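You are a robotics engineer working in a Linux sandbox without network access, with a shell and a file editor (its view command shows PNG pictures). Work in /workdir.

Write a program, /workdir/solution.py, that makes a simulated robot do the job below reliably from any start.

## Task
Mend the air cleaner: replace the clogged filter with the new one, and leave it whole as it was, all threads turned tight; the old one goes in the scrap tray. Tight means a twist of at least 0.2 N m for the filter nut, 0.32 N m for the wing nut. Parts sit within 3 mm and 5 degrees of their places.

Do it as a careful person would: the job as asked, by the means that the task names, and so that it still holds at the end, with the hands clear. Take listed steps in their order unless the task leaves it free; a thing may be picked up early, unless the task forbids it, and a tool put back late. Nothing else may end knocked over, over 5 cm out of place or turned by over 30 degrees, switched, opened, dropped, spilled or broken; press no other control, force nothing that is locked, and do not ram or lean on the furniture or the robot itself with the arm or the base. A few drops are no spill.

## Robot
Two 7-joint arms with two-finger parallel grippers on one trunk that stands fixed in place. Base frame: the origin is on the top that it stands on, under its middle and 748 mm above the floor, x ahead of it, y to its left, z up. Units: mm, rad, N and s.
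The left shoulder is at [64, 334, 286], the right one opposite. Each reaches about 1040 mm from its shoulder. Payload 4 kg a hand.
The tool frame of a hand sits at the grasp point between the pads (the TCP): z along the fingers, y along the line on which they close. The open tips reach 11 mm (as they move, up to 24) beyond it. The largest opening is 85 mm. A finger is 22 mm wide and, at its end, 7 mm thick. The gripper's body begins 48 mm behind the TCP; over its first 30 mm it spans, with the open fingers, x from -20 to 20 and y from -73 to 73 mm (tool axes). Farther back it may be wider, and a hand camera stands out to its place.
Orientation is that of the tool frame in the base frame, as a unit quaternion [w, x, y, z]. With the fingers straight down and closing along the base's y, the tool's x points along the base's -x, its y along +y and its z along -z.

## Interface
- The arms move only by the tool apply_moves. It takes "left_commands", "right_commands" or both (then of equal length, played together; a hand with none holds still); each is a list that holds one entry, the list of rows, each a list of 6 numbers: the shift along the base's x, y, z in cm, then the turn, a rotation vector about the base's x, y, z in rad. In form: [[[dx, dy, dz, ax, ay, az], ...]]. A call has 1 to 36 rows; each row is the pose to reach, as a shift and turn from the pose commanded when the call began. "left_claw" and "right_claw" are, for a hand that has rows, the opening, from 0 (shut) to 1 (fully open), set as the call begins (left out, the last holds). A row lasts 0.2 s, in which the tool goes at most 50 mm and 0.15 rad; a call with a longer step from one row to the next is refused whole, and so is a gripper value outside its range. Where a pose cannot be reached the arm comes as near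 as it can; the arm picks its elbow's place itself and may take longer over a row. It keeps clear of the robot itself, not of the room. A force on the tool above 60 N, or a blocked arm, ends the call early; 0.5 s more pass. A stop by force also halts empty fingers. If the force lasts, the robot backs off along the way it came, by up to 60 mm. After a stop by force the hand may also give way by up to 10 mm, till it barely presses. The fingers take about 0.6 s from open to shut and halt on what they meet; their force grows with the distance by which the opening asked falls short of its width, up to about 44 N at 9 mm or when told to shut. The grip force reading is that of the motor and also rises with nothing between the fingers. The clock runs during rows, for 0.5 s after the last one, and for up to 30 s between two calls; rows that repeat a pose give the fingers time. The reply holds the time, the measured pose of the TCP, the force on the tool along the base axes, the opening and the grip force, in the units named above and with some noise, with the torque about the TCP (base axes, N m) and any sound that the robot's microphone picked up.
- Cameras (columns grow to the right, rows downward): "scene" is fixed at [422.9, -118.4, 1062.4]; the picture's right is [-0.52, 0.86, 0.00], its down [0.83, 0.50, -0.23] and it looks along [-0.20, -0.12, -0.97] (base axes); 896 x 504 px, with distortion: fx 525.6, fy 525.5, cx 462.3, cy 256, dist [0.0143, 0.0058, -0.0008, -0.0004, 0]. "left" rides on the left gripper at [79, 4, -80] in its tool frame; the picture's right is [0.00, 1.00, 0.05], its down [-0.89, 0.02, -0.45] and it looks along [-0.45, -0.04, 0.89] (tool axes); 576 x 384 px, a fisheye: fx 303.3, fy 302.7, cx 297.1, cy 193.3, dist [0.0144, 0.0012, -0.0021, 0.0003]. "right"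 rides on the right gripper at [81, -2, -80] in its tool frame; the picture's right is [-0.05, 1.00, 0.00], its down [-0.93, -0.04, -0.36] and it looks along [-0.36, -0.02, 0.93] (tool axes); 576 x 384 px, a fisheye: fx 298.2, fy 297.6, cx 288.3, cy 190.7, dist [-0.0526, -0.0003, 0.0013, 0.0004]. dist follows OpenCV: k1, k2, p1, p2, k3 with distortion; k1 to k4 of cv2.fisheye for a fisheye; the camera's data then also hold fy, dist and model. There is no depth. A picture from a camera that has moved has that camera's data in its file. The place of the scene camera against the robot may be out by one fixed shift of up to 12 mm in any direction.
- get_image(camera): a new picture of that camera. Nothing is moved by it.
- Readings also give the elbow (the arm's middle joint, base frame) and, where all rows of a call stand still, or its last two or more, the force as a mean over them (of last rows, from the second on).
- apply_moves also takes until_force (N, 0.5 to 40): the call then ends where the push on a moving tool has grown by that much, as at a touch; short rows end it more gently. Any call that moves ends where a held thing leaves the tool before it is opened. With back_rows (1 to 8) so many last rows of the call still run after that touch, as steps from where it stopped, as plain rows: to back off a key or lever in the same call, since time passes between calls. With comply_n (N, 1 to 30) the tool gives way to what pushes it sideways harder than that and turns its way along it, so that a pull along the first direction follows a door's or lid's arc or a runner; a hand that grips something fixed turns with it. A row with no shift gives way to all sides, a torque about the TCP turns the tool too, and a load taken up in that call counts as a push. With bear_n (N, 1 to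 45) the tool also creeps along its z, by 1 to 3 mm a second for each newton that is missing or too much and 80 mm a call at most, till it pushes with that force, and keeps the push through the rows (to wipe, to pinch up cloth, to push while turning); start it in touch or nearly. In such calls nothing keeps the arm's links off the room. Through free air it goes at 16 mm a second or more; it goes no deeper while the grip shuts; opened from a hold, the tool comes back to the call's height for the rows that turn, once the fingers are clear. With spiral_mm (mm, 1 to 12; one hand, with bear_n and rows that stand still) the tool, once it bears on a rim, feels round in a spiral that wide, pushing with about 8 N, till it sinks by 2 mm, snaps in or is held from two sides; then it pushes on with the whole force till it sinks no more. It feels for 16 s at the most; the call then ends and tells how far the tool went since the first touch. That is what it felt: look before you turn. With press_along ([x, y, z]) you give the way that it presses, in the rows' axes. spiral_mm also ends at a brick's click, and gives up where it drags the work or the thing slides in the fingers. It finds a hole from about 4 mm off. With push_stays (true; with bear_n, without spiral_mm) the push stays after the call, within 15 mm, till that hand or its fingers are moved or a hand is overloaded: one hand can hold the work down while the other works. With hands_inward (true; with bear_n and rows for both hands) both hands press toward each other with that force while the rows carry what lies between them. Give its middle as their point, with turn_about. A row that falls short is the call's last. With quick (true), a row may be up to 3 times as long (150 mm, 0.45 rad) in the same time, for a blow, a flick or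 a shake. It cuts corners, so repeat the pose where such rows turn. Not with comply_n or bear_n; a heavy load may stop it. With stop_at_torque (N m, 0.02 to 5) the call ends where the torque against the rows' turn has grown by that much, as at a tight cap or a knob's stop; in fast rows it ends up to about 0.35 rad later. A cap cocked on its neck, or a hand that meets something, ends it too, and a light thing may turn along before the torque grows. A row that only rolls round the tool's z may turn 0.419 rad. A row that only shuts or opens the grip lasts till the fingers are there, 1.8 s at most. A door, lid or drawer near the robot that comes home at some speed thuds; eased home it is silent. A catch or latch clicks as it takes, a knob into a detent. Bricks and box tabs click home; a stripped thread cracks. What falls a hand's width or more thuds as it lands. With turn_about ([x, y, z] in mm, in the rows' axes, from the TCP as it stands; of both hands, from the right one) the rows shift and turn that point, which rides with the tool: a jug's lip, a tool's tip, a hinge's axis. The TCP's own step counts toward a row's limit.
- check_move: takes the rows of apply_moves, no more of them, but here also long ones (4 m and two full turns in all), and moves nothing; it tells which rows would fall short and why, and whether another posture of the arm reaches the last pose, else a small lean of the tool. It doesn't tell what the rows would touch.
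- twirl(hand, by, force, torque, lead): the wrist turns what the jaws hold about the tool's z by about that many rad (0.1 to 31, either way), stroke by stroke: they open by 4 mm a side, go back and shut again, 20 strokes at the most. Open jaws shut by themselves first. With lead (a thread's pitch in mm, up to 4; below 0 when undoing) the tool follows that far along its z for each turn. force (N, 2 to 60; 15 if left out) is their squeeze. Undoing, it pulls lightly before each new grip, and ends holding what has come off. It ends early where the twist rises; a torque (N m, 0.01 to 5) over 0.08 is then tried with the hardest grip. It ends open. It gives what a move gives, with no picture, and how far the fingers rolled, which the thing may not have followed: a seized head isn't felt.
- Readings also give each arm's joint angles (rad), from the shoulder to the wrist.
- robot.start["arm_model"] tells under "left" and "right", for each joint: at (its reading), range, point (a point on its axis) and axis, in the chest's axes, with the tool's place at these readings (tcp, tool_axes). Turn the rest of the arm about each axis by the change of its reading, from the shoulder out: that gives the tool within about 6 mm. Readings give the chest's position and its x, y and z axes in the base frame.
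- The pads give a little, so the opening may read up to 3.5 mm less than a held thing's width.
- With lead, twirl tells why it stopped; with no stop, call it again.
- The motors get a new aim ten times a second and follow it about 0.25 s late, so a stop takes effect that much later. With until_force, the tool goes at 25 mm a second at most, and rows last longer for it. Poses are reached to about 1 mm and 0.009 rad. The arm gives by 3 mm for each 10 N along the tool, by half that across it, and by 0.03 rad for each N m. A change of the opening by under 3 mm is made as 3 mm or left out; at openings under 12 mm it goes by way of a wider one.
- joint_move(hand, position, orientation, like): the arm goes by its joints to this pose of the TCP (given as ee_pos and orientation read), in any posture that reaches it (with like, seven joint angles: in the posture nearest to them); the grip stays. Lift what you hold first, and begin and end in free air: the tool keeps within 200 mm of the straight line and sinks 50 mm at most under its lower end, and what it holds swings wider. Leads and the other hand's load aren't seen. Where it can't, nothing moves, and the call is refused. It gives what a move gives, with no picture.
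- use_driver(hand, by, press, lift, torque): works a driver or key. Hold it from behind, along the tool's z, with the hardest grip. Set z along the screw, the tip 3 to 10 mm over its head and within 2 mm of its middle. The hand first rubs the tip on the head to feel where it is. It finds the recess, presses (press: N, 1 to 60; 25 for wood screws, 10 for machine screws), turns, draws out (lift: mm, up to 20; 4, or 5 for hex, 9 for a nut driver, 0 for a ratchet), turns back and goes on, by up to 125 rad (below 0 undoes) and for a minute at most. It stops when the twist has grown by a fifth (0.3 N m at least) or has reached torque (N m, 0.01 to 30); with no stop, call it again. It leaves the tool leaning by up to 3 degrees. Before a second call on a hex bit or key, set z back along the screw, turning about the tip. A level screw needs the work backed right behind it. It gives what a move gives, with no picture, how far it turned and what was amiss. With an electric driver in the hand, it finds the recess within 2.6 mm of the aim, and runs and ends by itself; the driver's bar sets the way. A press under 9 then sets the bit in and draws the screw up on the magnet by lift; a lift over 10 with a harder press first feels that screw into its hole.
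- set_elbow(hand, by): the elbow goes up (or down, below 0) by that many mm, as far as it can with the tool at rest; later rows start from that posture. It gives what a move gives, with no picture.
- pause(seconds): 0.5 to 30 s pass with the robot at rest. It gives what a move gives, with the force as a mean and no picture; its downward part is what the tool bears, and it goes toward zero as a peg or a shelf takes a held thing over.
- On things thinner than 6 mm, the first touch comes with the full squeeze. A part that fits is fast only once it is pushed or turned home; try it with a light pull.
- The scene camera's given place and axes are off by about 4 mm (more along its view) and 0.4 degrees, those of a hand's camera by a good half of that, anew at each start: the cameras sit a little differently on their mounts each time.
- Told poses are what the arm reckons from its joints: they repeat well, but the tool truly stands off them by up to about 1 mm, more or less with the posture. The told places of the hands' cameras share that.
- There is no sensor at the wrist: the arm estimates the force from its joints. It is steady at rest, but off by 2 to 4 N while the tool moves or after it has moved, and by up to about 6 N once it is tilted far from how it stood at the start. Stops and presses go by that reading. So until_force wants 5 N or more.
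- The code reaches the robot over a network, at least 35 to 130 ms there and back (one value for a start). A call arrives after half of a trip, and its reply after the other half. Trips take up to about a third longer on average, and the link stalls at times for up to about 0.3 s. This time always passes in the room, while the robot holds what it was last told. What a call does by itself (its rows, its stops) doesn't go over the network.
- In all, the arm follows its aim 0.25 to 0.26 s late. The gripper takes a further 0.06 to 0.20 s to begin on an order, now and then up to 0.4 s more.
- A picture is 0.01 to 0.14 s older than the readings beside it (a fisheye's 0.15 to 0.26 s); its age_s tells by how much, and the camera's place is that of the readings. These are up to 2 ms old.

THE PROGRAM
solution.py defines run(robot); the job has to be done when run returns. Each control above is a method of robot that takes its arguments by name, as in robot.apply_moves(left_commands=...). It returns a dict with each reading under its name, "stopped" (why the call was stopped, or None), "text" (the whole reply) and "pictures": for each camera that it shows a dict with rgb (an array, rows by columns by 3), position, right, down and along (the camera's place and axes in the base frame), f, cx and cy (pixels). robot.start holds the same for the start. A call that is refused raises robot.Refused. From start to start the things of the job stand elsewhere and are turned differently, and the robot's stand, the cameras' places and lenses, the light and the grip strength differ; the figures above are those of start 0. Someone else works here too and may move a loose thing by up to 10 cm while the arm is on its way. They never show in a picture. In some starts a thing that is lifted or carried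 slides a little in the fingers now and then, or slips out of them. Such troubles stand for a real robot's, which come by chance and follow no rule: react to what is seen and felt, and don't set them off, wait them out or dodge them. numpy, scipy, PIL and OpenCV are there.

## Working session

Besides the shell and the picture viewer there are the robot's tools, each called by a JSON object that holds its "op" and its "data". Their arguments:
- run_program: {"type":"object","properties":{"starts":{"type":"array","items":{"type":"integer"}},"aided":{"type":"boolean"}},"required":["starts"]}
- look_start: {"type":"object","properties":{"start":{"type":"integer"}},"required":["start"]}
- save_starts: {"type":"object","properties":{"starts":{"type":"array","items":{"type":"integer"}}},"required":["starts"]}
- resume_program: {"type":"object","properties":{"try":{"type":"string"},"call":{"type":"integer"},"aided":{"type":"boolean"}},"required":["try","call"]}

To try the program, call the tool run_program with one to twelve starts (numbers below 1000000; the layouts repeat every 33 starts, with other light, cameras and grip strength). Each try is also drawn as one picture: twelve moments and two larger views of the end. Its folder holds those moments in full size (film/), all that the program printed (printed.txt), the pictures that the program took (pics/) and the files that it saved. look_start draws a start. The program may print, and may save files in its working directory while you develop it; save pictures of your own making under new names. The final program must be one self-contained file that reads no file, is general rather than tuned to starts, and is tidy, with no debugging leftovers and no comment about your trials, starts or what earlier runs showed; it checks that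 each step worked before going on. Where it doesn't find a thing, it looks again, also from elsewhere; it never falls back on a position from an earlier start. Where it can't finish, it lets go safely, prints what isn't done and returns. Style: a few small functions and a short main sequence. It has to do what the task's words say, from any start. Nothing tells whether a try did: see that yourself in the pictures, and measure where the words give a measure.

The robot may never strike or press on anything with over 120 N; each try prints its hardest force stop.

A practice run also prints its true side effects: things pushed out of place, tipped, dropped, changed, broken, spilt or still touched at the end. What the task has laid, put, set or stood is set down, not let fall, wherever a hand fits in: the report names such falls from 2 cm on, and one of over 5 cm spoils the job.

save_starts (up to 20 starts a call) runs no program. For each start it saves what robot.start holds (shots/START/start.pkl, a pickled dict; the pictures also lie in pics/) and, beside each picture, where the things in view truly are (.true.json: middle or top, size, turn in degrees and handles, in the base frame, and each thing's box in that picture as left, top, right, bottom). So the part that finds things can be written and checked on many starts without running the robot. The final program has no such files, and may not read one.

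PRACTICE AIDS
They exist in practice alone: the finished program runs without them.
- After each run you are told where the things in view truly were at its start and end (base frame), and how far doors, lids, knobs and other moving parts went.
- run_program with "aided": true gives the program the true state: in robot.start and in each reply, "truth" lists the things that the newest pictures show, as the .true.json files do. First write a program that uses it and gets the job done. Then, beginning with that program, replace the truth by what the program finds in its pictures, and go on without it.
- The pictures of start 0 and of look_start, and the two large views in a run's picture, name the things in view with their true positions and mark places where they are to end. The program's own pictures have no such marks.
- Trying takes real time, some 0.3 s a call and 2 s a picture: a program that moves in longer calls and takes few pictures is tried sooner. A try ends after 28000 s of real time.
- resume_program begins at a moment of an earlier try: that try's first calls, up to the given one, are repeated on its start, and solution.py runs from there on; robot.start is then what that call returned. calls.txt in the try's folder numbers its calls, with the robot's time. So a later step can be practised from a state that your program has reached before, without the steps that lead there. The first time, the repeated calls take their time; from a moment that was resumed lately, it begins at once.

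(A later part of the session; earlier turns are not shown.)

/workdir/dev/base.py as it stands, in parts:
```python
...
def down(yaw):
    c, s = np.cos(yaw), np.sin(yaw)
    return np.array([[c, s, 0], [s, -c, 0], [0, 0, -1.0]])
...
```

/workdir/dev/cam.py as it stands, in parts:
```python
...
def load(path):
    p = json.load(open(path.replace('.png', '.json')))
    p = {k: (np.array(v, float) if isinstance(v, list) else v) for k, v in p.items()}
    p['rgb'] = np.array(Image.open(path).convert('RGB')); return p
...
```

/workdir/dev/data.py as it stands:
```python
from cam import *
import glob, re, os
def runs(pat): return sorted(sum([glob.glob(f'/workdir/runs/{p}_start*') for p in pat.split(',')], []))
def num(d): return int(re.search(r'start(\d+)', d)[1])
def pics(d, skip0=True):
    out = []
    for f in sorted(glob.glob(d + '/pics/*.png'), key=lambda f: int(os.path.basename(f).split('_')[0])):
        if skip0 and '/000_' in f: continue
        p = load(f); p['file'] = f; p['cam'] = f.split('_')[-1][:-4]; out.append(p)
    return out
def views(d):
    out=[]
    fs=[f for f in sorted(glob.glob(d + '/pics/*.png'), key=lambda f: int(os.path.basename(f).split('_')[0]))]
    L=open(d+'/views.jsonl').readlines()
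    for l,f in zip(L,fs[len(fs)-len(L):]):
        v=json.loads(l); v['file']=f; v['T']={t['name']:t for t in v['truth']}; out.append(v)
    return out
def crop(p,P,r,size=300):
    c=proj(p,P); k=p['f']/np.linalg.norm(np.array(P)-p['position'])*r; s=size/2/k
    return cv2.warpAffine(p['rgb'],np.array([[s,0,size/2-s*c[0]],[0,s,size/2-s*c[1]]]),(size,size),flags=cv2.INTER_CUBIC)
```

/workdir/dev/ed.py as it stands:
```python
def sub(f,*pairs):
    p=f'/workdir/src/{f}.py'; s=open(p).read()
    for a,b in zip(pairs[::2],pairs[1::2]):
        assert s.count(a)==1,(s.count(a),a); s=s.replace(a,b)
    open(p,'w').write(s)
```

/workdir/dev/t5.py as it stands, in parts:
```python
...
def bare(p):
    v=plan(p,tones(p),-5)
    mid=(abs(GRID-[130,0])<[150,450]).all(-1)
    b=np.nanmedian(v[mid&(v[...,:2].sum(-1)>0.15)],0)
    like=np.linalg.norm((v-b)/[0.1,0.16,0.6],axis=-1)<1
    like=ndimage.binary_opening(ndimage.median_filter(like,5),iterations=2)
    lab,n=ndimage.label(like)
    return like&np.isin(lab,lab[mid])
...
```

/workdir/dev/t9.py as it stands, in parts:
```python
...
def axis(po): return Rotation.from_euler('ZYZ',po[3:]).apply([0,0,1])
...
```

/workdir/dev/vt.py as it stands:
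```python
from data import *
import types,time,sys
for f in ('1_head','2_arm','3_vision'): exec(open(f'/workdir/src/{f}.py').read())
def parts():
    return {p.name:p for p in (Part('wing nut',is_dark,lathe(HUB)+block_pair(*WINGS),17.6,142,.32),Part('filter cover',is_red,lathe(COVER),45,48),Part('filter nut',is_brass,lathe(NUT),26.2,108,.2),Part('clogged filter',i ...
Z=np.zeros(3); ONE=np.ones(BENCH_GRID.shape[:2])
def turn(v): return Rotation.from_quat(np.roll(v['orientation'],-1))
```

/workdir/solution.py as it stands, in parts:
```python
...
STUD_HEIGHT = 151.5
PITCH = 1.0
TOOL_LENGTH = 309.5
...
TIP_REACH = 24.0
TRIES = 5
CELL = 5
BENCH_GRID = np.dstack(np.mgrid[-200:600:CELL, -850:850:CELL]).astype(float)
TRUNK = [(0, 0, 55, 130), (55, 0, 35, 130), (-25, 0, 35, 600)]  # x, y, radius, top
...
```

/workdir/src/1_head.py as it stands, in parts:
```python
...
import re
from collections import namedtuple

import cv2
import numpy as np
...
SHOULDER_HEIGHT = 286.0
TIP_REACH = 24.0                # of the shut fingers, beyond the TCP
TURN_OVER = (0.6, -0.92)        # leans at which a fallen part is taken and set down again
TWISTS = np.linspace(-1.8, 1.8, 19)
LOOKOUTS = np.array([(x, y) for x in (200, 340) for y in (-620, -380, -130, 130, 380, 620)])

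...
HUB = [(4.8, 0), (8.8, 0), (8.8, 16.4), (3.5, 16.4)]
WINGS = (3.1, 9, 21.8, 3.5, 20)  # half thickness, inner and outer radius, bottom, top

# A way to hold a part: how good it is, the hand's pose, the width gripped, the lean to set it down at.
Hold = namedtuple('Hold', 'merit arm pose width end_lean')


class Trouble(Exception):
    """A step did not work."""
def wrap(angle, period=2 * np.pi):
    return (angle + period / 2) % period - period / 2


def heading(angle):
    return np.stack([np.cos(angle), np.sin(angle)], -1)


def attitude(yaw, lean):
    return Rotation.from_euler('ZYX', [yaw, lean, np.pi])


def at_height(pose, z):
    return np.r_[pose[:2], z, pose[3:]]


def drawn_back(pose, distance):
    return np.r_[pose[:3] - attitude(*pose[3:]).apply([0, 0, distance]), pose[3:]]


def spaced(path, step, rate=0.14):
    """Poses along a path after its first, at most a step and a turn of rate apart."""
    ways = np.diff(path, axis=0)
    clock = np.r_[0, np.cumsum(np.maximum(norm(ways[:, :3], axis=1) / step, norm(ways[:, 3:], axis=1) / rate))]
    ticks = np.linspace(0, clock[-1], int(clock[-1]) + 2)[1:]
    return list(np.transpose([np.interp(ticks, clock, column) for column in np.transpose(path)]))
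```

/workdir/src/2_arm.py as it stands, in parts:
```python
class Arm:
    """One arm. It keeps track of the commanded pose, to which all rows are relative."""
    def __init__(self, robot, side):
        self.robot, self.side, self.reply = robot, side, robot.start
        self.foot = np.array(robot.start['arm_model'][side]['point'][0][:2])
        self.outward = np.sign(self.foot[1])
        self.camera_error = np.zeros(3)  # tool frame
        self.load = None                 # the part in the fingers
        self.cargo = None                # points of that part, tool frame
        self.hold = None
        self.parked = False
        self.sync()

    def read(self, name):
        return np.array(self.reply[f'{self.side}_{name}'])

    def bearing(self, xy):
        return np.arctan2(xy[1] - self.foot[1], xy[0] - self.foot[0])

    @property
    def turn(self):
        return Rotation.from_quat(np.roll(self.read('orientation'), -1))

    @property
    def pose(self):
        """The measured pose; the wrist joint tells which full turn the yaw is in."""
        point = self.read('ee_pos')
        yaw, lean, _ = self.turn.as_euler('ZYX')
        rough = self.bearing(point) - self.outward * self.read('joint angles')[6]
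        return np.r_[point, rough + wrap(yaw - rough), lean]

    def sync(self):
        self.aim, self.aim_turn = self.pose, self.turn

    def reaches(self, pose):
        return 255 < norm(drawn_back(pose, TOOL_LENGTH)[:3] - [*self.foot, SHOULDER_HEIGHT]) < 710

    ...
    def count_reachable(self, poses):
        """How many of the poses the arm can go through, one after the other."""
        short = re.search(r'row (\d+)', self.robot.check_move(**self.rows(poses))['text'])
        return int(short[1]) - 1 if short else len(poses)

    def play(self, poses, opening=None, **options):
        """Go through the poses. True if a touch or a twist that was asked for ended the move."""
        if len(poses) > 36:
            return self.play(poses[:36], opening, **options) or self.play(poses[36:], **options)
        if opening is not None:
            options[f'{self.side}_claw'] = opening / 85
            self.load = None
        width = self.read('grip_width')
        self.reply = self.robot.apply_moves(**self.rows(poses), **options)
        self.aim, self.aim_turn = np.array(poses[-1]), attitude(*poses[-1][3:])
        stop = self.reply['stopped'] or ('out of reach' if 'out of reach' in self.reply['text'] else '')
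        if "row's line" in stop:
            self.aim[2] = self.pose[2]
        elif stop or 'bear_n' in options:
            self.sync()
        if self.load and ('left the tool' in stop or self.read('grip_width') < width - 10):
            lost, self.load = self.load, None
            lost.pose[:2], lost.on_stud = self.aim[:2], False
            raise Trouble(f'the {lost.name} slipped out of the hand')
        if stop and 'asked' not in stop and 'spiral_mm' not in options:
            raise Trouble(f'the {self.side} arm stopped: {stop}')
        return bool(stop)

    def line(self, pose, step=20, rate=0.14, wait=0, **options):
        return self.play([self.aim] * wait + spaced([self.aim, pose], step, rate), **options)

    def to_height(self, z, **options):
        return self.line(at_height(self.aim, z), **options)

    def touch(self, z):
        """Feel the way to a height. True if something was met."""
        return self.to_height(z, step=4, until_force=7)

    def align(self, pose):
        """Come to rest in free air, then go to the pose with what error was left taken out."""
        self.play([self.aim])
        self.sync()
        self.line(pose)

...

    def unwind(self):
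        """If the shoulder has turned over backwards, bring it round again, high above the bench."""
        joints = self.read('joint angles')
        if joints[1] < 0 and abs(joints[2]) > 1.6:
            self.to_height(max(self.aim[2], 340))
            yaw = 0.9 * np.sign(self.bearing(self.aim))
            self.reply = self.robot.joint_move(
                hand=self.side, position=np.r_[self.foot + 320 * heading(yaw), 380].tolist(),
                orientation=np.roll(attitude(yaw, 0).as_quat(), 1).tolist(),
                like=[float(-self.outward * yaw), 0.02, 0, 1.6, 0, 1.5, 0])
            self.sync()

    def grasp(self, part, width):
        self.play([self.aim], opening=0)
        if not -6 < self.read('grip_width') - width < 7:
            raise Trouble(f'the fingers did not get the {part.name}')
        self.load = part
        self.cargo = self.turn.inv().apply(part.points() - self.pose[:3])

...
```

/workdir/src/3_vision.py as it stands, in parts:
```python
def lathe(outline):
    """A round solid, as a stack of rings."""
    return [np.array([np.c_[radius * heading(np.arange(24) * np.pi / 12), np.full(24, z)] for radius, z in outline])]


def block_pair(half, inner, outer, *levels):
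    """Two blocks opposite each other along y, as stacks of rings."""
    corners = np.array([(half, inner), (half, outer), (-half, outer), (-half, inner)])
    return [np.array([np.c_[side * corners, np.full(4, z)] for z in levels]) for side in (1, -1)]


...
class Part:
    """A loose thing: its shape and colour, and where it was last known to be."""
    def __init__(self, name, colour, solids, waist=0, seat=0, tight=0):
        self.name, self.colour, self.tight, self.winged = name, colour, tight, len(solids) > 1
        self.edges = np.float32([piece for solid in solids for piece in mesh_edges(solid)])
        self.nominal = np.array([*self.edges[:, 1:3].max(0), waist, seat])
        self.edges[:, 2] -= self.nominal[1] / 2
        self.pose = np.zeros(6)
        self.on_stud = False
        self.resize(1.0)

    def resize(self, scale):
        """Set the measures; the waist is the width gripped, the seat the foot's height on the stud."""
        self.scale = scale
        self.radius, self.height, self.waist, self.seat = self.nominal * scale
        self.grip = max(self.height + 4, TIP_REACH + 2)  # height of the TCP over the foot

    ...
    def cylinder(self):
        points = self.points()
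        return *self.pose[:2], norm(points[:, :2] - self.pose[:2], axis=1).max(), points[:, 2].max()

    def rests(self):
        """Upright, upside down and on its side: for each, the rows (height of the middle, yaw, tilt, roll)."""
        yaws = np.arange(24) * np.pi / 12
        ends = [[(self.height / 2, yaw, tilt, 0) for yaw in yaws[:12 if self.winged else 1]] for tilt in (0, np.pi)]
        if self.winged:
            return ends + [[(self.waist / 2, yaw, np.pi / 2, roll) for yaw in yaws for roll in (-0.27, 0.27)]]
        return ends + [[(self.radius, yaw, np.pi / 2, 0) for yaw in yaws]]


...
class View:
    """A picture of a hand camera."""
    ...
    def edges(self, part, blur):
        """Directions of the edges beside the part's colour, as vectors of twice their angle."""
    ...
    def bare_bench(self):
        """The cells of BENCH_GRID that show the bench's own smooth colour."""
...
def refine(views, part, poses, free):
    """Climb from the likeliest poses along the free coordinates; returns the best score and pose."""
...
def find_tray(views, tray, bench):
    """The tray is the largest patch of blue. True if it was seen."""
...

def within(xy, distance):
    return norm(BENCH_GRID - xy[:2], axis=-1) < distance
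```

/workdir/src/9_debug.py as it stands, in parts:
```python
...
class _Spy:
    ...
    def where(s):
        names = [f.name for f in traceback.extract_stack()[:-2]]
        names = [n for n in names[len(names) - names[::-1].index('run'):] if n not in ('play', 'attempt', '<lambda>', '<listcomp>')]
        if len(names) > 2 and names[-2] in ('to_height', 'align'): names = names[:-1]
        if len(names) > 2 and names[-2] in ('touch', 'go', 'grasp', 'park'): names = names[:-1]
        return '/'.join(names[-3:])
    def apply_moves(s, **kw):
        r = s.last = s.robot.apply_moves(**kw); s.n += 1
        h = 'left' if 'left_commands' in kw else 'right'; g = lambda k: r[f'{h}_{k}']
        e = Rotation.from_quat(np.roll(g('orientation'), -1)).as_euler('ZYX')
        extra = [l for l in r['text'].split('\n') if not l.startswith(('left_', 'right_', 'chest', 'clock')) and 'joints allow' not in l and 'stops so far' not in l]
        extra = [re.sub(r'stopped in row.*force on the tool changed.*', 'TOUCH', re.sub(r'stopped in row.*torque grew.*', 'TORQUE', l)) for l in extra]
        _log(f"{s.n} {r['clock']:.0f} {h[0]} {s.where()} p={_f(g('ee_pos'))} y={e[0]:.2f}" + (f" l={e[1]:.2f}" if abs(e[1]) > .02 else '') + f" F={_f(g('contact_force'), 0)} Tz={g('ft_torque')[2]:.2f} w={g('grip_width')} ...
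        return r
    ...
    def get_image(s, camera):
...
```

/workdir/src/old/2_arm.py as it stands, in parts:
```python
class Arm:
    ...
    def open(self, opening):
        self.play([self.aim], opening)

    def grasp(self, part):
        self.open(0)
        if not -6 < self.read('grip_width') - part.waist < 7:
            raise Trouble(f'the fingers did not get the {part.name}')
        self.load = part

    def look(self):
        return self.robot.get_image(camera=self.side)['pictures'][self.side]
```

```bash
cd /workdir/runs && grep -h -n "put_on\|screw_on" 013_start106/log.txt | grep -v "PIC\|screw_on/grasp" | cut -c1-170 | awk 'NR<16 || NR>44' | head -50; grep -h "check" 013_start1*/log.txt | head -8
```

```text
207:207 385 r put_on/pick/go p=259.9 57.1 200.9 y=1.10 F=0 -0 -1 Tz=-0.06 w=85.3
209:209 387 r put_on/pick/line p=259.5 57.2 101.5 y=1.09 F=1 -0 -0 Tz=0.11 w=85.3
211:211 388 r put_on/pick/open p=259.5 57.4 101.4 y=1.09 F=1 -0 -0 Tz=0.10 w=78.3
212:212 389 r put_on/pick/align p=259.5 57.4 101.4 y=1.09 F=1 -0 -0 Tz=0.10 w=78.3
213:213 389 r put_on/pick/align p=260.5 56.5 86.6 y=1.09 F=1 0 -0 Tz=0.10 w=78.3
214:214 392 r put_on/pick/touch p=260.0 56.6 55.9 y=1.09 F=-0 -0 1 Tz=-0.01 w=78.3
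215:215 393 r put_on/pick/grasp p=260.6 56.5 56.3 y=1.10 F=-0 -0 1 Tz=-0.08 w=53.5
217:217 396 r put_on/go p=138.6 105.5 214.9 y=1.33 F=1 -1 -1 Tz=0.09 w=53.5
219:219 397 r put_on/align p=139.1 105.4 214.7 y=1.33 F=0 -1 -1 Tz=0.10 w=53.5
220:220 398 r put_on/align p=139.2 105.7 214.8 y=1.32 F=-0 -1 -1 Tz=0.07 w=53.5
221:221 404 r put_on/touch p=139.1 105.6 102.8 y=1.32 F=-0 -0 1 Tz=0.14 w=53.5 TOUCH
223:223 405 r put_on/open p=139.1 105.6 102.7 y=1.32 F=-0 0 0 Tz=0.13 w=77.9
224:224 407 r put_on/to_height p=138.8 106.0 201.2 y=1.32 F=1 0 -3 Tz=0.13 w=77.9
226:226 409 r put_on/line p=138.6 106.2 200.8 y=1.32 F=1 -0 -2 Tz=0.12 w=14.1
227:227 410 r put_on/feel_top/to_height p=139.1 106.1 134.5 y=1.32 F=0 -0 -0 Tz=0.04 w=14.1
270:270 506 r put_on/screw_on/line p=139.6 105.8 126.4 y=2.90 F=0 1 -0 Tz=-0.02 w=55.6
272:272 511 r put_on/screw_on/line p=138.1 106.3 125.6 y=-0.25 F=-2 -2 -1 Tz=-0.05 w=25.2
273:273 515 r put_on/screw_on/line p=139.1 105.9 126.4 y=2.91 F=1 1 -1 Tz=0.08 w=55.6
275:275 520 r put_on/screw_on/line p=138.1 106.2 125.2 y=-0.25 F=-3 -0 0 Tz=0.00 w=25.2
276:276 524 r put_on/screw_on/line p=139.8 106.0 125.2 y=2.91 F=0 0 -0 Tz=0.02 w=55.6
278:278 529 r put_on/screw_on/line p=138.1 106.2 124.8 y=-0.25 F=-1 -2 -1 Tz=0.00 w=25.2
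279:279 533 r put_on/screw_on/line p=139.6 105.7 125.8 y=2.90 F=0 1 1 Tz=0.00 w=55.6
281:281 539 r put_on/screw_on/line p=138.1 106.3 124.4 y=-0.25 F=-2 -0 -0 Tz=0.06 w=25.2
282:282 542 r put_on/screw_on/line p=139.4 106.2 124.6 y=2.90 F=0 -0 -1 Tz=-0.06 w=56.1
284:284 548 r put_on/screw_on/line p=137.9 106.3 123.9 y=-0.25 F=-1 0 -1 Tz=0.19 w=25.2
285:285 552 r put_on/screw_on/line p=139.5 106.5 123.8 y=2.90 F=-0 -0 -0 Tz=0.08 w=55.6
287:287 557 r put_on/screw_on/line p=138.4 106.2 123.0 y=-0.21 F=-2 -0 1 Tz=0.15 w=25.2 TORQUE
288:288 558 r screw_on/tighten/line p=138.4 106.2 122.9 y=-0.23 F=-0 2 -0 Tz=0.43 w=25.2
290:290 562 r put_on/screw_on/line p=139.8 106.0 126.4 y=2.91 F=-0 -0 -0 Tz=0.09 w=55.6
292:292 564 r put_on/screw_on/line p=139.6 105.9 126.8 y=2.87 F=3 0 2 Tz=0.10 w=25.2 TORQUE
293:293 564 r screw_on/tighten/line p=139.5 105.9 126.7 y=2.85 F=3 -1 2 Tz=0.71 w=25.2
295:295 565 r screw_on/tighten/line p=139.5 105.9 126.6 y=2.81 F=0 -0 -1 Tz=0.06 w=25.2
297:297 566 r screw_on/tighten/line p=139.4 105.8 126.5 y=2.78 F=3 2 1 Tz=0.51 w=25.2
299:299 567 r screw_on/tighten/line p=139.4 105.8 126.4 y=2.73 F=0 -2 -1 Tz=0.51 w=25.2
301:301 568 r put_on/open p=139.4 105.8 126.4 y=2.72 F=0 0 -1 Tz=-0.10 w=56.1
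302:302 570 r put_on/to_height p=139.3 105.7 200.9 y=2.72 F=0 -0 -2 Tz=0.07 w=56.1
304:304 571 r put_on/line p=138.5 105.6 200.8 y=2.72 F=1 1 -2 Tz=0.12 w=14.1
305:305 572 r put_on/feel_top/to_height p=138.9 105.7 151.1 y=2.72 F=-1 -1 -0 Tz=-0.01 w=14.1
306:306 574 r put_on/feel_top/touch p=138.1 105.3 138.4 y=2.72 F=-1 -0 1 Tz=0.04 w=14.1 TOUCH
307:307 575 r put_on/feel_top/to_height p=138.4 105.2 147.8 y=2.72 F=0 -0 -2 Tz=0.02 w=13.7
308:308 580 r put_on/pick/go p=285.5 -270.4 200.3 y=0.27 F=1 2 -1 Tz=0.14 w=85.3
310:310 582 r put_on/pick/line p=285.5 -270.3 133.6 y=0.27 F=1 0 -1 Tz=0.03 w=85.3
312:312 583 r put_on/pick/open p=285.1 -270.2 134.3 y=0.27 F=0 0 -1 Tz=0.01 w=68.5
313:313 583 r put_on/pick/align p=285.1 -270.2 134.3 y=0.27 F=1 0 -1 Tz=0.01 w=68.5
314:314 584 r put_on/pick/align p=286.2 -269.8 118.6 y=0.26 F=1 -0 1 Tz=0.04 w=68.5
315:315 586 r put_on/pick/touch p=286.8 -269.6 89.2 y=0.26 F=0 -0 2 Tz=0.06 w=68.5
316:316 588 r put_on/pick/grasp p=286.8 -269.7 89.1 y=0.25 F=1 0 2 Tz=0.08 w=43.7
318:318 594 r put_on/go p=139.5 106.4 246.8 y=1.33 F=1 -1 -0 Tz=0.09 w=43.7
320:320 594 r put_on/align p=139.8 106.2 247.0 y=1.33 F=1 -1 -0 Tz=0.09 w=43.7
321:321 595 r put_on/align p=138.9 106.2 247.9 y=1.33 F=1 -1 -1 Tz=0.03 w=43.7
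22 check right hand would fall short: row 26, 27, 28, 29, 30, 31, 32, 33 (row 26: the arm would meet the robot's body; 
23 check every row is in reach
22 check right hand would fall short: row 25, 26, 27, 28, 29, 30, 31, 32, 33 (row 25: the arm would meet the robot's bo
23 check every row is in reach
22 check right hand would fall short: row 24, 25, 26, 27, 28, 29, 30, 31, 32, 33 (row 24: the arm would meet the robot'
23 check every row is in reach
22 check right hand would fall short: row 28, 29, 30, 31, 32, 33 (row 28: the arm would meet the robot's body; short by
23 check every row is in reach
```

```bash
cd /workdir/dev && python - <<'E'
from ed import sub
sub('1_head','''TIP_REACH = 24.0                # of the shut fingers, beyond the TCP
''','''TRAY_FLOOR = 4.0
LEANS = np.linspace(-0.6, 0.6, 7)
''','''for y in (-620, -380, -130, 130, 380, 620)])''','''for y in (-560, -280, 0, 280, 560)])''',
'''WINGS = (3.1, 9, 21.8, 3.5, 20)  # half thickness, inner and outer radius, bottom, top

# A way to hold a part: how good it is, the hand's pose, the width gripped, the lean to set it down at.
Hold = namedtuple('Hold', 'merit arm pose width end_lean')
''','''TRAY = [(88, 0), (88, 36)]

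# Pairs of blocks: half thickness, inner and outer distance from the axis, bottom, top.
WINGS = (3.1, 9, 21.8, 3.5, 20)
OPEN_PADS = (10.8, 42.6, 49.3, 0, 35.5)

# A way to hold a part: how good it is, the hand's pose, and the lean at which to set the part down.
Hold = namedtuple('Hold', 'merit arm pose end_lean')
''','''def drawn_back(pose, distance):
    return np.r_[pose[:3] - attitude(*pose[3:]).apply([0, 0, distance]), pose[3:]]
''','''def drawn_back(pose, distance):
    yaw, lean = pose[3:]
    return pose + distance * np.array([np.sin(lean) * np.cos(yaw), np.sin(lean) * np.sin(yaw), np.cos(lean), 0, 0])


def tip_depth(opening, lean=0):
    """How far the fingertips reach below the TCP."""
    return (24 - (opening - 10) ** 2 / 440) * np.cos(lean) + 11 * abs(np.sin(lean))


def opening_for(width):
    return float(np.clip(width + 26, 56, 85))


def within(xy, distance):
    return norm(BENCH_GRID - xy[:2], axis=-1) < distance
''','LEANS = np.linspace(-0.6, 0.6, 7)','LEANS = (0, 0.2, -0.2, 0.4, -0.4, 0.6, -0.6)')
s=open('../src/2_arm.py').read()
a=s.index('    def align(self'); b=s.index('    def unwind')
s=s[:a]+'''    def align(self, pose, **options):
        """Come to rest in free air, then move over the pose with what error was left taken out."""
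        self.play([self.aim], **options)
        self.sync()
        self.line(at_height(pose, self.aim[2]))

    def routes(self, pose):
        """Paths to a pose, straight or round the arm's foot, turning the hand all along, first, last or midway."""
        ends = np.array([self.aim, pose])
        polar = np.c_[norm(ends[:, :2] - self.foot, axis=1), self.bearing(ends.T)]
        for bend, (move, turn) in product((0, 0.5, 1), TIMINGS):
            done = np.transpose([np.interp(np.linspace(0, 1, 31), span, (0, 1)) for span in [move] * 3 + [turn] * 2])
            path = self.aim + done * (pose - self.aim)
            radii, bearings = (polar[0] + done[:, :2] * (polar[1] - polar[0])).T
            path[:, :2] += bend * (self.foot + radii[:, None] * heading(bearings) - path[:, :2])
            if norm(path[:, :2] - self.foot, axis=1).min() > min(*polar[:, 0], 300) - 15:
                yield path

'''+s[b:]
a=s.index('    def grasp(self')
s=s[:a]+'''    def grasp(self, part):
        self.play([self.aim], opening=0)
        if not -6 < self.read('grip_width') - part.width(part.pose) < 7:
            self.release()
            raise Trouble(f'the fingers did not get the {part.name}')
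        self.load = part
        self.cargo = self.turn.inv().apply(part.points() - self.pose[:3])

    def regrasp(self, pose):
        """Open, turn back to a pose, and take hold of the same part again."""
        part = self.load
        self.line(pose, rate=0.35, wait=2, opening=opening_for(part.waist))
        self.grasp(part)

    def release(self):
        """Open the fingers and draw the hand back."""
        self.play([self.aim], opening=opening_for(self.read('grip_width')))
        self.line(drawn_back(self.aim, 45))

    def feel_top(self, expected, margin):
        """The height of the surface under the fingertips."""
        depth = tip_depth(self.read('grip_width'))
        self.to_height(expected + depth + margin)
        if not self.touch(expected + depth - margin):
            raise Trouble('nothing was felt where a surface should be')
        top = self.pose[2] - depth
        self.to_height(self.aim[2] + 30)
        return top

    def load_is_free(self):
        """Pull lightly at the held nut, to feel whether a thread holds it."""
        before = self.pose[2]
        self.to_height(before + 4)
        return self.pose[2] > before + 2.5

    def look(self):
        """Open the hand and take a picture; the finger pads in it show where the camera truly sits."""
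        self.play([self.aim], opening=85)
        view = View(self.robot.get_image(camera=self.side)['pictures'][self.side])
        self.camera_errors.append(self.turn.inv().apply(camera_error(view, self.pose)))
        view.eye -= self.turn.apply(np.median(self.camera_errors, 0))
        return view
'''
s=s.replace('''        self.camera_error = np.zeros(3)  # tool frame
        self.load = None                 # the part in the fingers
        self.cargo = None                # points of that part, tool frame
        self.hold = None
''','''        self.camera_errors = []  # tool frame
        self.load = None         # the part in the fingers
        self.cargo = None        # points of that part, tool frame
        self.hold = None         # how it was taken
''')
open('../src/2_arm.py','w').write(s)
sub('1_head','from collections import namedtuple\n','from collections import namedtuple\nfrom itertools import product\n',
'LOOKOUTS =','TIMINGS = [((0, 1), (0, 1)), ((0.2, 1), (0, 0.2)), ((0, 0.8), (0.8, 1)), ((0, 1), (0.4, 0.6))]  # of shift and turn\nLOOKOUTS =')
sub('3_vision','''

def within(xy, distance):
    return norm(BENCH_GRID - xy[:2], axis=-1) < distance''','''

def camera_error(view, hand):
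    """How far from their true place the pads of the open hand appear."""
    pads = Part('finger pads', lambda red, *_: np.ones_like(red), block_pair(*OPEN_PADS))
    pads.pose = np.r_[drawn_back(hand, 10), 0]
    shifts = np.mgrid[-12:13:2, -12:13:2, -16:17:4].reshape(3, -1).T
    return refine([view], pads, pads.pose + np.pad(shifts, ((0, 0), (0, 3))), [0, 1, 2])[1][:3] - pads.pose[:3]''',
'''        self.on_stud = False
''','''        self.on_stud = self.lost = False
''','max(self.height + 4, TIP_REACH + 2)','max(self.height + 4, 26)',
'''    @property
    def upright(self):
        return abs(self.pose[4]) < 0.3
''','''    def width(self, at):
        """The width gripped in a pose: a fallen wing nut is taken across its wings."""
        return 2 * self.radius if self.winged and at[4] else self.waist

    def grip_pose(self, at, yaw, lean):
        """The pose of a hand that holds the part, near its upper end, as it rests in a pose."""
        if at[4] == LYING:
            xy = at[:2] + (0 if self.tight else self.height / 2 - 8) * heading(at[3])
            z, floor = at[2] + 11, at[2] - self.flank
        else:
            xy, floor = at[:2], at[2] - self.height / 2
            z = floor + self.grip
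        z = max(z, floor + tip_depth(self.width(at), lean) + 1)
        return np.array([*xy + 17 * np.sin(lean) * heading(yaw), z, yaw, lean])
''','''        self.grip = max(self.height + 4, 26)  # height of the TCP over the foot
''','''        self.grip = max(self.height + 4, 26)                         # height of the TCP over the foot
        self.flank = self.waist / 2 if self.winged else self.radius  # height of the axis when it lies
''','''        if self.winged:
            return ends + [[(self.waist / 2, yaw, np.pi / 2, roll) for yaw in yaws for roll in (-0.27, 0.27)]]
        return ends + [[(self.radius, yaw, np.pi / 2, 0) for yaw in yaws]]
''','''        rolls = (-0.27, 0.27) if self.winged else (0,)
        return ends + [[(self.flank, yaw, LYING, roll) for yaw in yaws for roll in rolls]]
''')
sub('1_head','LEANS =','LYING = np.pi / 2\nLEANS =')
E
cat > ../src/4_job.py <<'E'
class Job:
    """The arms, the parts, and what has been learned about the bench."""

    def __init__(self, robot):
        self.arms = [Arm(robot, 'left'), Arm(robot, 'right')]
        self.wing_nut = Part('wing nut', is_dark, lathe(HUB) + block_pair(*WINGS), waist=17.6, seat=142, tight=0.32)
        self.cover = Part('filter cover', is_red, lathe(COVER), waist=45, seat=48)
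        self.nut = Part('filter nut', is_brass, lathe(NUT), waist=26.2, seat=108, tight=0.2)
        self.old = Part('clogged filter', is_dull, lathe(FILTER), waist=56, seat=48)
        self.new = Part('new filter', is_orange, lathe(FILTER), waist=56, seat=48)
        self.tray = Part('scrap tray', is_blue, lathe(TRAY))
        self.parts = [self.wing_nut, self.cover, self.nut, self.old, self.new]
        for part in self.parts:
            part.on_stud = part is not self.new
        self.bench = 0.0                               # z of the bench
        self.scale = 1.0                               # size of this air cleaner against the nominal one
        self.stud = np.zeros(2)                        # x, y of the stud
        self.main = None                               # the arm that works at the stud
        self.stroke = None                             # yaws between which that hand rolls there
        self.bare = np.ones_like(BENCH_MIDDLE)         # cells of BENCH_GRID that are free of fixed things
        self.relay = None                              # a place kept free for passing a part between the hands
        self.failures = 0                              # of the present step
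        self.troubles = Trouble, robot.Refused
        self.random = np.random.default_rng(0)

    def resize(self, scale):
        self.scale = scale
        for part in self.parts:
            part.resize(scale)

    @property
    def stud_tip(self):
        return self.bench + STUD_HEIGHT * self.scale

    @property
    def cruise(self):
        return self.stud_tip + 60

    def at_stud(self, z, yaw):
        return np.r_[self.stud, z, yaw, 0]

    def seated(self, part):
        """The height of the TCP when it holds the part on its seat."""
        return self.bench + part.seat + part.grip

    def doubt(self, size=None):
        """Noise for merits, so that a step that failed is tried another way."""
        return self.random.normal(0, 3 * self.failures, size)

    def standing(self, but):
        """What stands on the bench, as upright cylinders: x, y, radius, top."""
        loose = [part.cylinder() for part in self.parts + [self.tray]
                 if part is not but and not part.on_stud and not part.lost]
        columns = [(*arm.foot, 50, 600) for arm in self.arms]
        return np.array(loose + columns + TRUNK + [(*self.stud, self.cover.radius, self.stud_tip)])

    def obstacles(self, but):
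        """Those cylinders and, as thin ones, all unknown things, taken to rise steeply from their edges."""
        inside = ndimage.distance_transform_edt(~self.bare)[::2, ::2] * CELL
        unknown = np.dstack([BENCH_GRID[::2, ::2], 0 * inside, self.bench + 1.7 * inside])[inside > 0]
        return np.r_[unknown, self.standing(but)]


# ---------------------------------------------------------------- planning

def gaps(pose, discs, obstacles):
    """For each disc that rides on the hand and each obstacle near: the gap beside it, the disc's z, its top."""
    near = obstacles[norm(obstacles[:, :2] - pose[:2], axis=1) < 160 + 250 * abs(pose[4]) + 1000 * obstacles[:, 2]]
    points = pose[:3] + attitude(*pose[3:]).apply(discs[:, :3])
    beside = cdist(points[:, :2], near[:, :2]) - discs[:, 3:] - near[:, 2]
    return beside, points[:, 2:] - discs[:, 3:] * abs(np.sin(pose[4])), near[:, 3]


def safe_height(job, arm, pose, obstacles):
    """The least z at which the hand and its load are well clear of everything round a pose."""
    discs = np.r_[HAND, np.pad(arm.cargo[::5], ((0, 0), (0, 1)))] if arm.load else HAND
    beside, heights, tops = gaps(pose, discs, obstacles)
    needed = np.clip(np.where(beside < 25, tops, job.bench), job.bench + 15, job.stud_tip) + 12
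    return pose[2] + (needed - heights).max()


def merit(job, arm, pose, obstacles):
    """How well the hand fits into a pose: above zero if it is clear of everything, -inf if out of reach."""
    twist = abs(pose[3] - arm.bearing(pose))
    if twist > 2.3 or not (arm.reaches(pose) and arm.reaches(at_height(pose, job.cruise))):
        return -np.inf
    beside, heights, tops = gaps(pose, HAND, obstacles)
    gap = np.maximum(beside, heights - tops).min()
    cramp = max(290 - norm(drawn_back(pose, TOOL_LENGTH)[:2] - arm.foot), 0)
    return 100 * (gap > 2) - 30 + min(gap, 15) - 3 * twist - 10 * abs(pose[4]) - cramp / 5 + job.doubt()


def holds(job, part, at, ways, obstacles):
    """The holds within reach on a part that rests in a pose, for some ways (arm, lean, end lean)."""
    for arm, lean, end_lean in ways:
        twists = TWISTS
        if part.winged or at[4] == LYING:
            turns = [0] if at[4] == LYING and lean != end_lean else [0, np.pi] if at[4] else [np.pi / 2, -np.pi / 2]
            twists = wrap(at[3] - arm.bearing(at) + np.array(turns))
        for yaw in arm.bearing(at) + twists:
            pose = part.grip_pose(at, yaw, lean)
            hold = Hold(merit(job, arm, pose, obstacles), arm, pose, end_lean)
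            if np.isfinite(hold.merit):
                yield hold


def ways_forward(job, at, wish):
    """The ways to hold a part that bring it nearer to being upright in the wished (arm, lean)."""
    return [(arm, *TURN_OVER) for arm in job.arms] if at[4] else [(*wish, wish[1])]


def best_hold(job, part, at, wish):
    """A hold that is a way forward if one fits in, else the best by which the part can be moved."""
    forward = ways_forward(job, at, wish)
    ways = forward + [(arm, lean, lean) for arm in job.arms for lean in LEANS]
    found = list(holds(job, part, at, ways, job.obstacles(part)))
    if not found:
        raise Trouble(f'no hand can get to the {part.name} or to its place')
    return max(found, key=lambda hold: hold.merit + 40 * ((hold.arm, hold.pose[4], hold.end_lean) in forward))


def free_places(job, part, spare_relay):
    """Clear places on the bench, the roomiest and handiest first."""
    room = ndimage.distance_transform_edt(job.bare) * CELL
    for x, y, radius, _ in job.standing(part):
        room = np.minimum(room, norm(BENCH_GRID - [x, y], axis=-1) - radius - 15)
    merits = np.minimum(room - part.radius, 50) - norm((BENCH_GRID - [230, job.stud[1]]) * [0.2, 0.04], axis=-1)
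    if spare_relay:
        merits -= np.maximum(part.radius + 100 - norm(BENCH_GRID - job.relay, axis=-1), 0)
    usable = (room > part.radius + 10) & (BENCH_GRID[..., 0] > 0) & (BENCH_GRID % 15 == 0).all(-1)
    return BENCH_GRID[usable][np.argsort(job.doubt(usable.sum()) - merits[usable])]


def placement(job, arm, xy, floor, obstacles):
    """The best way to set the arm's load down at xy: merit, the hand's pose, and the pose the part then has."""
    part, lean = arm.load, arm.hold.end_lean
    points = attitude(0, lean).apply(arm.cargo)
    low, high = points.min(0), points.max(0)
    z = floor + max(-low[2], tip_depth(arm.read('grip_width'), lean))
    poses = [np.array([*xy - (low[0] + high[0]) / 2 * heading(yaw), z, yaw, lean]) for yaw in arm.bearing(xy) + TWISTS]
    merits = [merit(job, arm, pose, obstacles) for pose in poses]
    pose = poses[np.argmax(merits)]
    if lean == arm.hold.pose[4]:
        yaw, tilt = part.pose[3] + pose[3] - arm.hold.pose[3], part.pose[4]
    else:
        yaw, tilt = pose[3], part.pose[4] - LYING
    return max(merits), pose, np.r_[xy, floor + (high[2] - low[2]) / 2, yaw, tilt, 0]


# ---------------------------------------------------------------- moving about

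def travel(job, arm, pose, **options):
    """Move toward a pose, ending as low as is safe: empty high above everything, loaded no higher than need be."""
    arm.parked = False
    if not arm.load:
        arm.unwind()
    obstacles = job.obstacles(arm.load)
    for path in arm.routes(pose):
        heights = ndimage.maximum_filter1d([safe_height(job, arm, point, obstacles) for point in path], 3)
        path[:, 2] = ndimage.grey_closing(heights, 5) if arm.load else np.maximum(path[:, 2], job.cruise)
        path = [arm.aim, *path, at_height(pose, max(pose[2], heights[-1]))]
        if arm.count_reachable(path) == len(path):
            return arm.play(spaced(path, 20 if arm.load or pose[2] < job.cruise else 35), **options)
    raise Trouble(f'the {arm.side} arm has no way to where it has to go')


def park(job, arm):
    if not arm.parked:
        travel(job, arm, np.array([200, 700 * arm.outward, 400, 1.2 * arm.outward, 0]))
        arm.parked = True


def go(job, arm, pose, **options):
    """Travel, with the other arm out of the way."""
    for other in job.arms:
        if other is not arm:
            park(job, other)
    travel(job, arm, pose, **options)


# ---------------------------------------------------------------- finding things

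def sight(job, views, part, region):
    """Update the pose of a loose part from pictures. True if it was seen in the region."""
    for other in job.parts:
        if other is not part and not other.on_stud and not other.lost:
            region = region & ~within(other.pose, other.radius)
    floor = job.bench + np.where(within(job.stud, 25), part.seat, TRAY_FLOOR * within(job.tray.pose, 55))
    score, pose = fit(views, part, region, floor, part.rests())
    part.lost = score < 0.42
    if not part.lost:
        part.pose, part.on_stud = pose, norm(pose[:2] - job.stud) < 10
    return not part.lost


def look_closely(job, arm, part):
    return sight(job, [arm.look()], part, within(part.pose, 25 + part.radius))


def overlook(job, xy):
    """A picture of a place from well above it, by the hand that is better placed."""
    xy = np.array([np.clip(xy[0], 200, 340), xy[1]])
    arm = min(job.arms, key=lambda arm: abs(norm(xy - arm.foot) - 430) + 120 * arm.parked)
    xy = arm.foot + np.clip(norm(xy - arm.foot), 270, 600) * heading(arm.bearing(xy))
    go(job, arm, np.r_[xy, job.cruise + 40, 0, 0])
    return arm.look()


def search(job, part):
    """Look for a loose thing, first round where it was, then all over the bench."""
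    last = part.pose[:2] + [40, 0]
    for xy in [last, *sorted(LOOKOUTS, key=lambda xy: norm(xy - last))]:
        views = [overlook(job, xy + [0, side]) for side in (-45, 45)]
        if find_tray(views, part, job.bench) if part is job.tray else sight(job, views, part, within(xy, 320)):
            return
    raise Trouble(f'the {part.name} was not found')


def recognise(job, views):
    """Find the air cleaner, its rough size, the tray and the new filter. True if all were seen."""
    found = []
    for scale in (0.94, 1.0, 1.07):
        job.resize(scale)
        floor = np.full(job.bare.shape, job.bench + job.cover.seat)
        found.append((*fit(views, job.cover, BENCH_GRID[..., 0] > 0, floor, job.cover.rests()[:1]), scale))
    score, pose, scale = max(found, key=lambda result: result[0])
    job.stud = pose[:2]
    job.resize(scale)
    return score > 0.33 and find_tray(views, job.tray, job.bench) and sight(job, views, job.new, ~within(job.stud, 60))


def survey(job):
    """Look over the bench with both hands, map it, and choose the arm that works at the stud."""
    views = []
    for arm in sorted(job.arms, key=lambda arm: -arm.aim[1] * arm.outward):
        travel(job, arm, np.array([300, 420 * arm.outward, 400, 0, 0]))
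        views.append(arm.look())
    for arm in job.arms:
        go(job, arm, np.array([300, 130 * arm.outward, 400, 0, 0]))
        views.append(arm.look())
    if not recognise(job, views) and not recognise(job, views + [overlook(job, xy) for xy in LOOKOUTS]):
        raise Trouble('the air cleaner, the tray or the new filter was not found')
    job.bare = np.sum([view.bare_bench() for view in views], 0) >= 2
    job.bare |= within(job.new.pose, 50) | within(job.tray.pose, 100)
    job.main = min(job.arms, key=lambda arm: abs(norm(job.stud - arm.foot) - 470))


def feel_bench(job):
    """Choose a place that both hands can get to, and feel the bench's height there."""
    obstacles = job.obstacles(None)
    for xy in free_places(job, job.old, spare_relay=False):
        at = np.r_[xy, job.bench + job.old.height / 2, 0, 0, 0]
        fitting = {arm: [hold for hold in holds(job, job.old, at, [(arm, 0, 0)], obstacles) if hold.merit > 0]
                   for arm in job.arms}
        if all(fitting.values()):
            pose = max(fitting[job.main], key=lambda hold: hold.merit).pose
            go(job, job.main, at_height(pose, job.cruise), opening=0)
            job.relay, job.bench = xy, job.main.feel_top(0, 25)
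            return
    raise Trouble('there is no free place on the bench')


def find_stroke(job):
    """The half turn over the stud, or as much of it as there is, that strains the arm least."""
    arm, z = job.main, job.seated(job.nut)
    low, high = (way * (arm.count_reachable([job.at_stud(z, way * k) for k in range(33)]) - 1) for way in (-0.1, 0.1))
    length = min(np.pi, high - low)
    if length < 2.4:
        raise Trouble('the hand has no room to turn the nuts')
    slack = min(0.3, (high - low - length) / 2)
    first = np.clip(arm.bearing(job.stud) - length / 2, low + slack, high - length - slack)
    return first, first + length


def look_at_wings(job, yaw):
    """Find the wing nut on the stud. Returns the yaw in the stroke at which the fingers fit beside its wings."""
    part, (first, last) = job.wing_nut, job.stroke
    job.main.line(job.at_stud(job.cruise, yaw), rate=0.14)
    part.pose[:3] = *job.stud, job.stud_tip
    floor = np.full(job.bare.shape, job.bench + part.seat)
    score, part.pose = fit([job.main.look()], part, within(job.stud, 25), floor, part.rests()[:1])
    if score < 0.3:
        raise Trouble('the wing nut was not seen on the stud')
    return np.clip(first - 0.2 + (part.pose[3] + np.pi / 2 - first + 0.2) % np.pi, first, last)


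def measure_cleaner(job):
    """Find the hand's stroke over the stud, the stud's place from both sides, and the cleaner's size by touch."""
    arm, places = job.main, []
    go(job, arm, job.at_stud(job.cruise, arm.bearing(job.stud) / 2), opening=85)
    job.stroke = find_stroke(job)
    for yaw in job.stroke[::-1]:
        beside_wings = look_at_wings(job, yaw)
        places.append(job.wing_nut.pose[:2].copy())
    job.stud = np.mean(places, 0)
    arm.line(job.at_stud(job.cruise, beside_wings), wait=3, opening=28)
    growth = (arm.feel_top(job.bench + job.wing_nut.seat, 35) - job.bench) / job.wing_nut.seat
    if abs(growth - 1) > 0.1:
        raise Trouble('the cover was not felt where it was seen')
    job.resize(job.scale * growth)


# ---------------------------------------------------------------- taking and setting down

def unscrew(job):
    """Turn the held nut off stroke by stroke. Each half turn also shows the stud's axis."""
    arm, (first, last), z = job.main, job.stroke, job.main.aim[2]
    for _ in range(30):
        start = arm.pose
        z += PITCH * (last - start[3]) / (2 * np.pi)
        arm.line(np.r_[arm.aim[:2], z, last, 0], rate=0.3)
        middle = (start[:2] + arm.pose[:2]) / 2
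        if arm.load_is_free():
            return
        if last - start[3] > 2.7:
            job.stud = (job.stud + middle) / 2
        arm.regrasp(job.at_stud(z, first))
    raise Trouble(f'the {arm.load.name} does not come off')


def take_off(job, part):
    """Take the uppermost part off the stud."""
    arm, yaw = job.main, job.stroke[0] if part.tight else np.mean(job.stroke)
    go(job, arm, job.at_stud(job.cruise, yaw))
    if part.winged:
        yaw = look_at_wings(job, yaw)
    arm.align(job.at_stud(job.cruise, yaw), opening=opening_for(part.waist))
    arm.to_height(job.seated(part) + 30)
    if arm.touch(job.seated(part)) and arm.aim[2] > job.seated(part) + 3:
        raise Trouble(f'the fingers do not get round the {part.name}')
    part.pose[4] = 0
    arm.grasp(part)
    if part.tight:
        unscrew(job)
    part.pose = np.r_[job.stud, arm.pose[2] - part.grip + part.height / 2, arm.aim[3] + np.pi / 2, 0, 0]
    arm.carry(Hold(0, arm, np.r_[arm.aim[:4], 0], 0))
    arm.to_height(job.stud_tip + part.grip + 12, step=10)
    return arm


def approach(job, part, wish):
    """Bring a hand over a loose part and look. Returns the hold on it, or None if it is not as it was."""
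    tilt, plan = part.pose[4], best_hold(job, part, part.pose, wish)
    go(job, plan.arm, at_height(plan.pose, plan.pose[2] + 45), opening=85)
    if not look_closely(job, plan.arm, part) or part.pose[4] != tilt:
        return None
    found = holds(job, part, part.pose, [(plan.arm, plan.pose[4], plan.end_lean)], job.obstacles(part))
    return next((hold for hold in found if (abs(hold.pose - plan.pose) < [12, 12, 12, 0.15, 0.1]).all()), None)


def pick(job, part, wish):
    """Take a part from wherever it is. Returns the arm that holds it."""
    for _ in range(TRIES):
        if part.lost:
            search(job, part)
        if part.on_stud:
            return take_off(job, part)
        hold = approach(job, part, wish)
        if hold:
            arm = hold.arm
            arm.align(hold.pose, opening=opening_for(part.width(part.pose)))
            if arm.touch(hold.pose[2]):
                arm.to_height(arm.aim[2] + 3)
            if arm.aim[2] < hold.pose[2] + 10:
                arm.grasp(part)
                arm.carry(hold)
                return arm
    raise Trouble(f'the {part.name} could not be picked up')


def set_down(job, arm, pose, landing):
    """Lower the held part by touch, let go, and see that it is there."""
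    part = arm.load
    go(job, arm, pose)
    if not arm.touch(pose[2] - 10) or arm.aim[2] > pose[2] + 20:
        job.bare &= ~within(pose, 30)
        raise Trouble(f'the {part.name} found no footing')
    part.pose = landing
    arm.release()
    if not look_closely(job, arm, part):
        search(job, part)


def stow(job, arm, wish):
    """Set the held part down at a clear place from which it can get on toward the wished hand."""
    part, obstacles = arm.load, job.obstacles(arm.load)
    for xy in free_places(job, part, spare_relay=arm is wish[0]):
        fitness, pose, landing = placement(job, arm, xy, job.bench, obstacles)
        later = holds(job, part, landing, ways_forward(job, landing, wish), obstacles)
        if fitness > 0 and any(hold.merit > 0 for hold in later):
            return set_down(job, arm, pose, landing)
    raise Trouble(f'there is no free place for the {part.name}')


def fetch(job, part, wish):
    """Get the part upright into the wished (arm, lean), setting it down in between if need be."""
    for _ in range(TRIES):
        arm = pick(job, part, wish)
        if not part.pose[4] and (arm, arm.hold.end_lean) == wish:
            return
        stow(job, arm, wish)
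    raise Trouble(f'the {part.name} could not be got into the right hand')


def put_aside(job, part):
    """Take a part off the stud and stand it on the bench; one that fell there can stay for now."""
    if part.lost:
        search(job, part)
    if part.on_stud:
        stow(job, take_off(job, part), (job.main, 0))


def scrap(job, part):
    """Stand a part in the tray, and see that it is in it."""
    search(job, job.tray)
    if part.lost:
        search(job, part)
    if norm(part.pose[:2] - job.tray.pose[:2]) < 40 and not part.on_stud:
        return
    floor = job.bench + TRAY_FLOOR
    hold = best_hold(job, part, np.r_[job.tray.pose[:2], floor + part.height / 2, 0, 0, 0], (job.main, 0))
    fetch(job, part, (hold.arm, hold.end_lean))
    set_down(job, hold.arm, *placement(job, hold.arm, job.tray.pose[:2], floor, job.obstacles(part))[1:])
    search(job, job.tray)
    if norm(part.pose[:2] - job.tray.pose[:2]) > 40:
        raise Trouble(f'the {part.name} is not in the tray')


# ---------------------------------------------------------------- assembling

def lower_onto_stud(job, part):
    """Lower the held part over the stud, feeling for the hole if it lands on something."""
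    arm, seated = job.main, job.seated(part)
    pose = job.at_stud(seated, job.stroke[1] if part.tight else np.mean(job.stroke))
    go(job, arm, pose)
    arm.align(pose)
    arm.touch(seated - 6)
    if arm.pose[2] > (job.stud_tip + part.grip - 2.2 if part.tight else seated + 4):
        arm.play([arm.aim] * 2, bear_n=8, spiral_mm=6)
    if arm.pose[2] > seated + 20:
        raise Trouble(f'the {part.name} does not go over the stud')


def start_thread(job, part):
    """Give the held nut its first half turn round the stud, pressing lightly, and feel that it holds."""
    arm, (x, y) = job.main, job.main.aim[:2] - job.stud
    turns = np.linspace(0, job.stroke[0] - arm.aim[3], 14)[1:]
    places = job.stud + np.hypot(x, y) * heading(np.arctan2(y, x) + turns)
    arm.play([np.r_[xy, arm.aim[2], arm.aim[3] + turn, 0] for xy, turn in zip(places, turns)], bear_n=5)
    if arm.load_is_free():
        raise Trouble(f'the {part.name} did not catch the thread')


def tighten(job, part):
    """Turn the seated nut on bit by bit. True once its twist is well over what is asked."""
    arm, twists = job.main, [0.0, 0.0]
    while arm.aim[3] > job.stroke[0] and len(twists) < 30:
        arm.play([arm.aim - [0, 0, 0, 0.04, 0]] * 4)
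        twists.append(arm.read('ft_torque')[2])
        if np.mean(twists[-3:]) > part.tight + 0.22:
            return True
    return len(twists) > 10 and np.mean(twists[-10:]) > part.tight + 0.08


def screw_down(job, part):
    arm, (first, last) = job.main, job.stroke
    for _ in range(30):
        arm.regrasp(job.at_stud(job.seated(part) + PITCH / 2, last))
        if arm.line(job.at_stud(job.seated(part), first), rate=0.25, stop_at_torque=0.25) and tighten(job, part):
            return
    raise Trouble(f'the {part.name} does not get tight')


def put_on(job, part):
    """Put a part on the stud, turn it tight if it is a nut, and feel that it is down on its seat."""
    arm, top = job.main, job.bench + part.seat + part.height
    put_aside(job, part)
    fetch(job, part, (arm, 0))
    lower_onto_stud(job, part)
    if part.tight:
        start_thread(job, part)
    part.on_stud = True
    if part.tight:
        screw_down(job, part)
    arm.release()
    across_wings = part.winged * np.copysign(np.pi / 2, np.mean(job.stroke) - arm.aim[3])
    arm.align(job.at_stud(top, arm.aim[3] + across_wings), opening=14)
    if abs(arm.feel_top(top, 15) - top) > 2.5:
        raise Trouble(f'the {part.name} is not down on its seat')


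# ---------------------------------------------------------------- the job

def free_hands(job):
    for arm in job.arms:
        if arm.load and arm.load.on_stud:
            arm.release()
        elif arm.load:
            stow(job, arm, (arm, 0))


def withdraw(job):
    for arm in job.arms:
        park(job, arm)


def attempt(job, step, *parts):
    """Do a step; after trouble, put down what is held and try again. True if it was done."""
    for job.failures in range(TRIES):
        try:
            free_hands(job)
            step(job, *parts)
            return True
        except job.troubles as trouble:
            print(f'{step.__name__}: {trouble}')
    return False


def run(robot):
    job = Job(robot)
    steps = [(survey,), (feel_bench,), (measure_cleaner,),
             (put_aside, job.wing_nut), (put_aside, job.cover), (put_aside, job.nut), (scrap, job.old),
             (put_on, job.new), (put_on, job.nut), (put_on, job.cover), (put_on, job.wing_nut)]
    while steps and attempt(job, *steps[0]):
        steps.pop(0)
    attempt(job, withdraw)
    for step, *parts in steps:
        print('Not done:', step.__name__.replace('_', ' '), *(f'the {part.name}' for part in parts))
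E
python - <<'E'
from ed import sub
sub('2_arm','''        self.load = part
        self.cargo = self.turn.inv().apply(part.points() - self.pose[:3])
''','''        self.load = part

    def carry(self, hold):
        """From now on the load goes with the hand."""
        self.hold, self.load.on_stud = hold, False
        self.cargo = self.turn.inv().apply(self.load.points() - self.pose[:3])
''','''            lost, self.load = self.load, None
            lost.pose[:2], lost.on_stud = self.aim[:2], False
            raise Trouble(f'the {lost.name} slipped out of the hand')''','''            part, self.load = self.load, None
            part.pose[:2], part.lost = self.aim[:2], not part.on_stud
            raise Trouble(f'the {part.name} slipped out of the hand')''')
E
cat > t13.py <<'E'
from vt import *
REF={106:(-1.54,-.34),112:(-.62,-.66),116:(2.55,-3.45),120:(1.58,-.21),129:(-.99,-6.92),130:(-1.39,-.54)}
for d in runs('013'):
    V=views(d); E=[]
    for v in V:
        if v['cam']==V[5]['cam'] and v['grip_width']>85:
            R=turn(v); E.append(R.inv().apply(camera_error(View(load(v['file'])),np.r_[v['ee_pos'],R.as_euler('ZYX')[:2]])))
    E=np.array(E); e=np.median(E,0); print(num(d),len(E),e,np.abs(E-e).max(0),e[:2]+[0.6*e[2],0]-REF[num(d)])
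E
python - <<'E'
from ed import sub
sub('3_vision','def __init__(self, picture, error):','def __init__(self, picture):',"picture['position'] - error","picture['position']")
sub('1_head','from scipy.spatial.transform','from scipy.spatial.distance import cdist\nfrom scipy.spatial.transform')
E
python t13.py; grep -n "def line" -A12 ../src/old/2_arm.py
```

```text
106 18 [-0.71 -0.2  -1.15] [0.34 0.42 0.46] [0.13 0.14]
112 17 [ 0.51 -0.29 -2.15] [0.59 0.6  0.8 ] [-0.16  0.37]
116 7 [ 1.95 -3.18  1.26] [0.4  0.49 0.5 ] [0.16 0.27]
120 7 [ 3.13  0.22 -2.01] [3.48 2.31 4.81] [0.34 0.43]
129 8 [-2.31 -7.08  3.16] [0.46 0.48 0.42] [ 0.57 -0.16]
130 6 [-4.86 -0.31  6.  ] [0.78 0.34 0.26] [0.13 0.23]
68:    def line(self, pose, step=20, rate=0.14, wait=0, **options):
69-        way = pose - self.aim
70-        count = int(max(norm(way[:3]) / step, norm(way[3:]) / rate)) + 1
71-        return self.play([self.aim] * wait + list(np.linspace(self.aim, pose, count + 1)[1:]), **options)
72-
73-    def to_height(self, z, **options):
74-        return self.line(at_height(self.aim, z), **options)
75-
76-    def touch(self, z):
77-        """Feel the way to a height. True if something was met."""
78-        return self.to_height(z, step=4, until_force=7)
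79-
80-    def align(self, pose):
```

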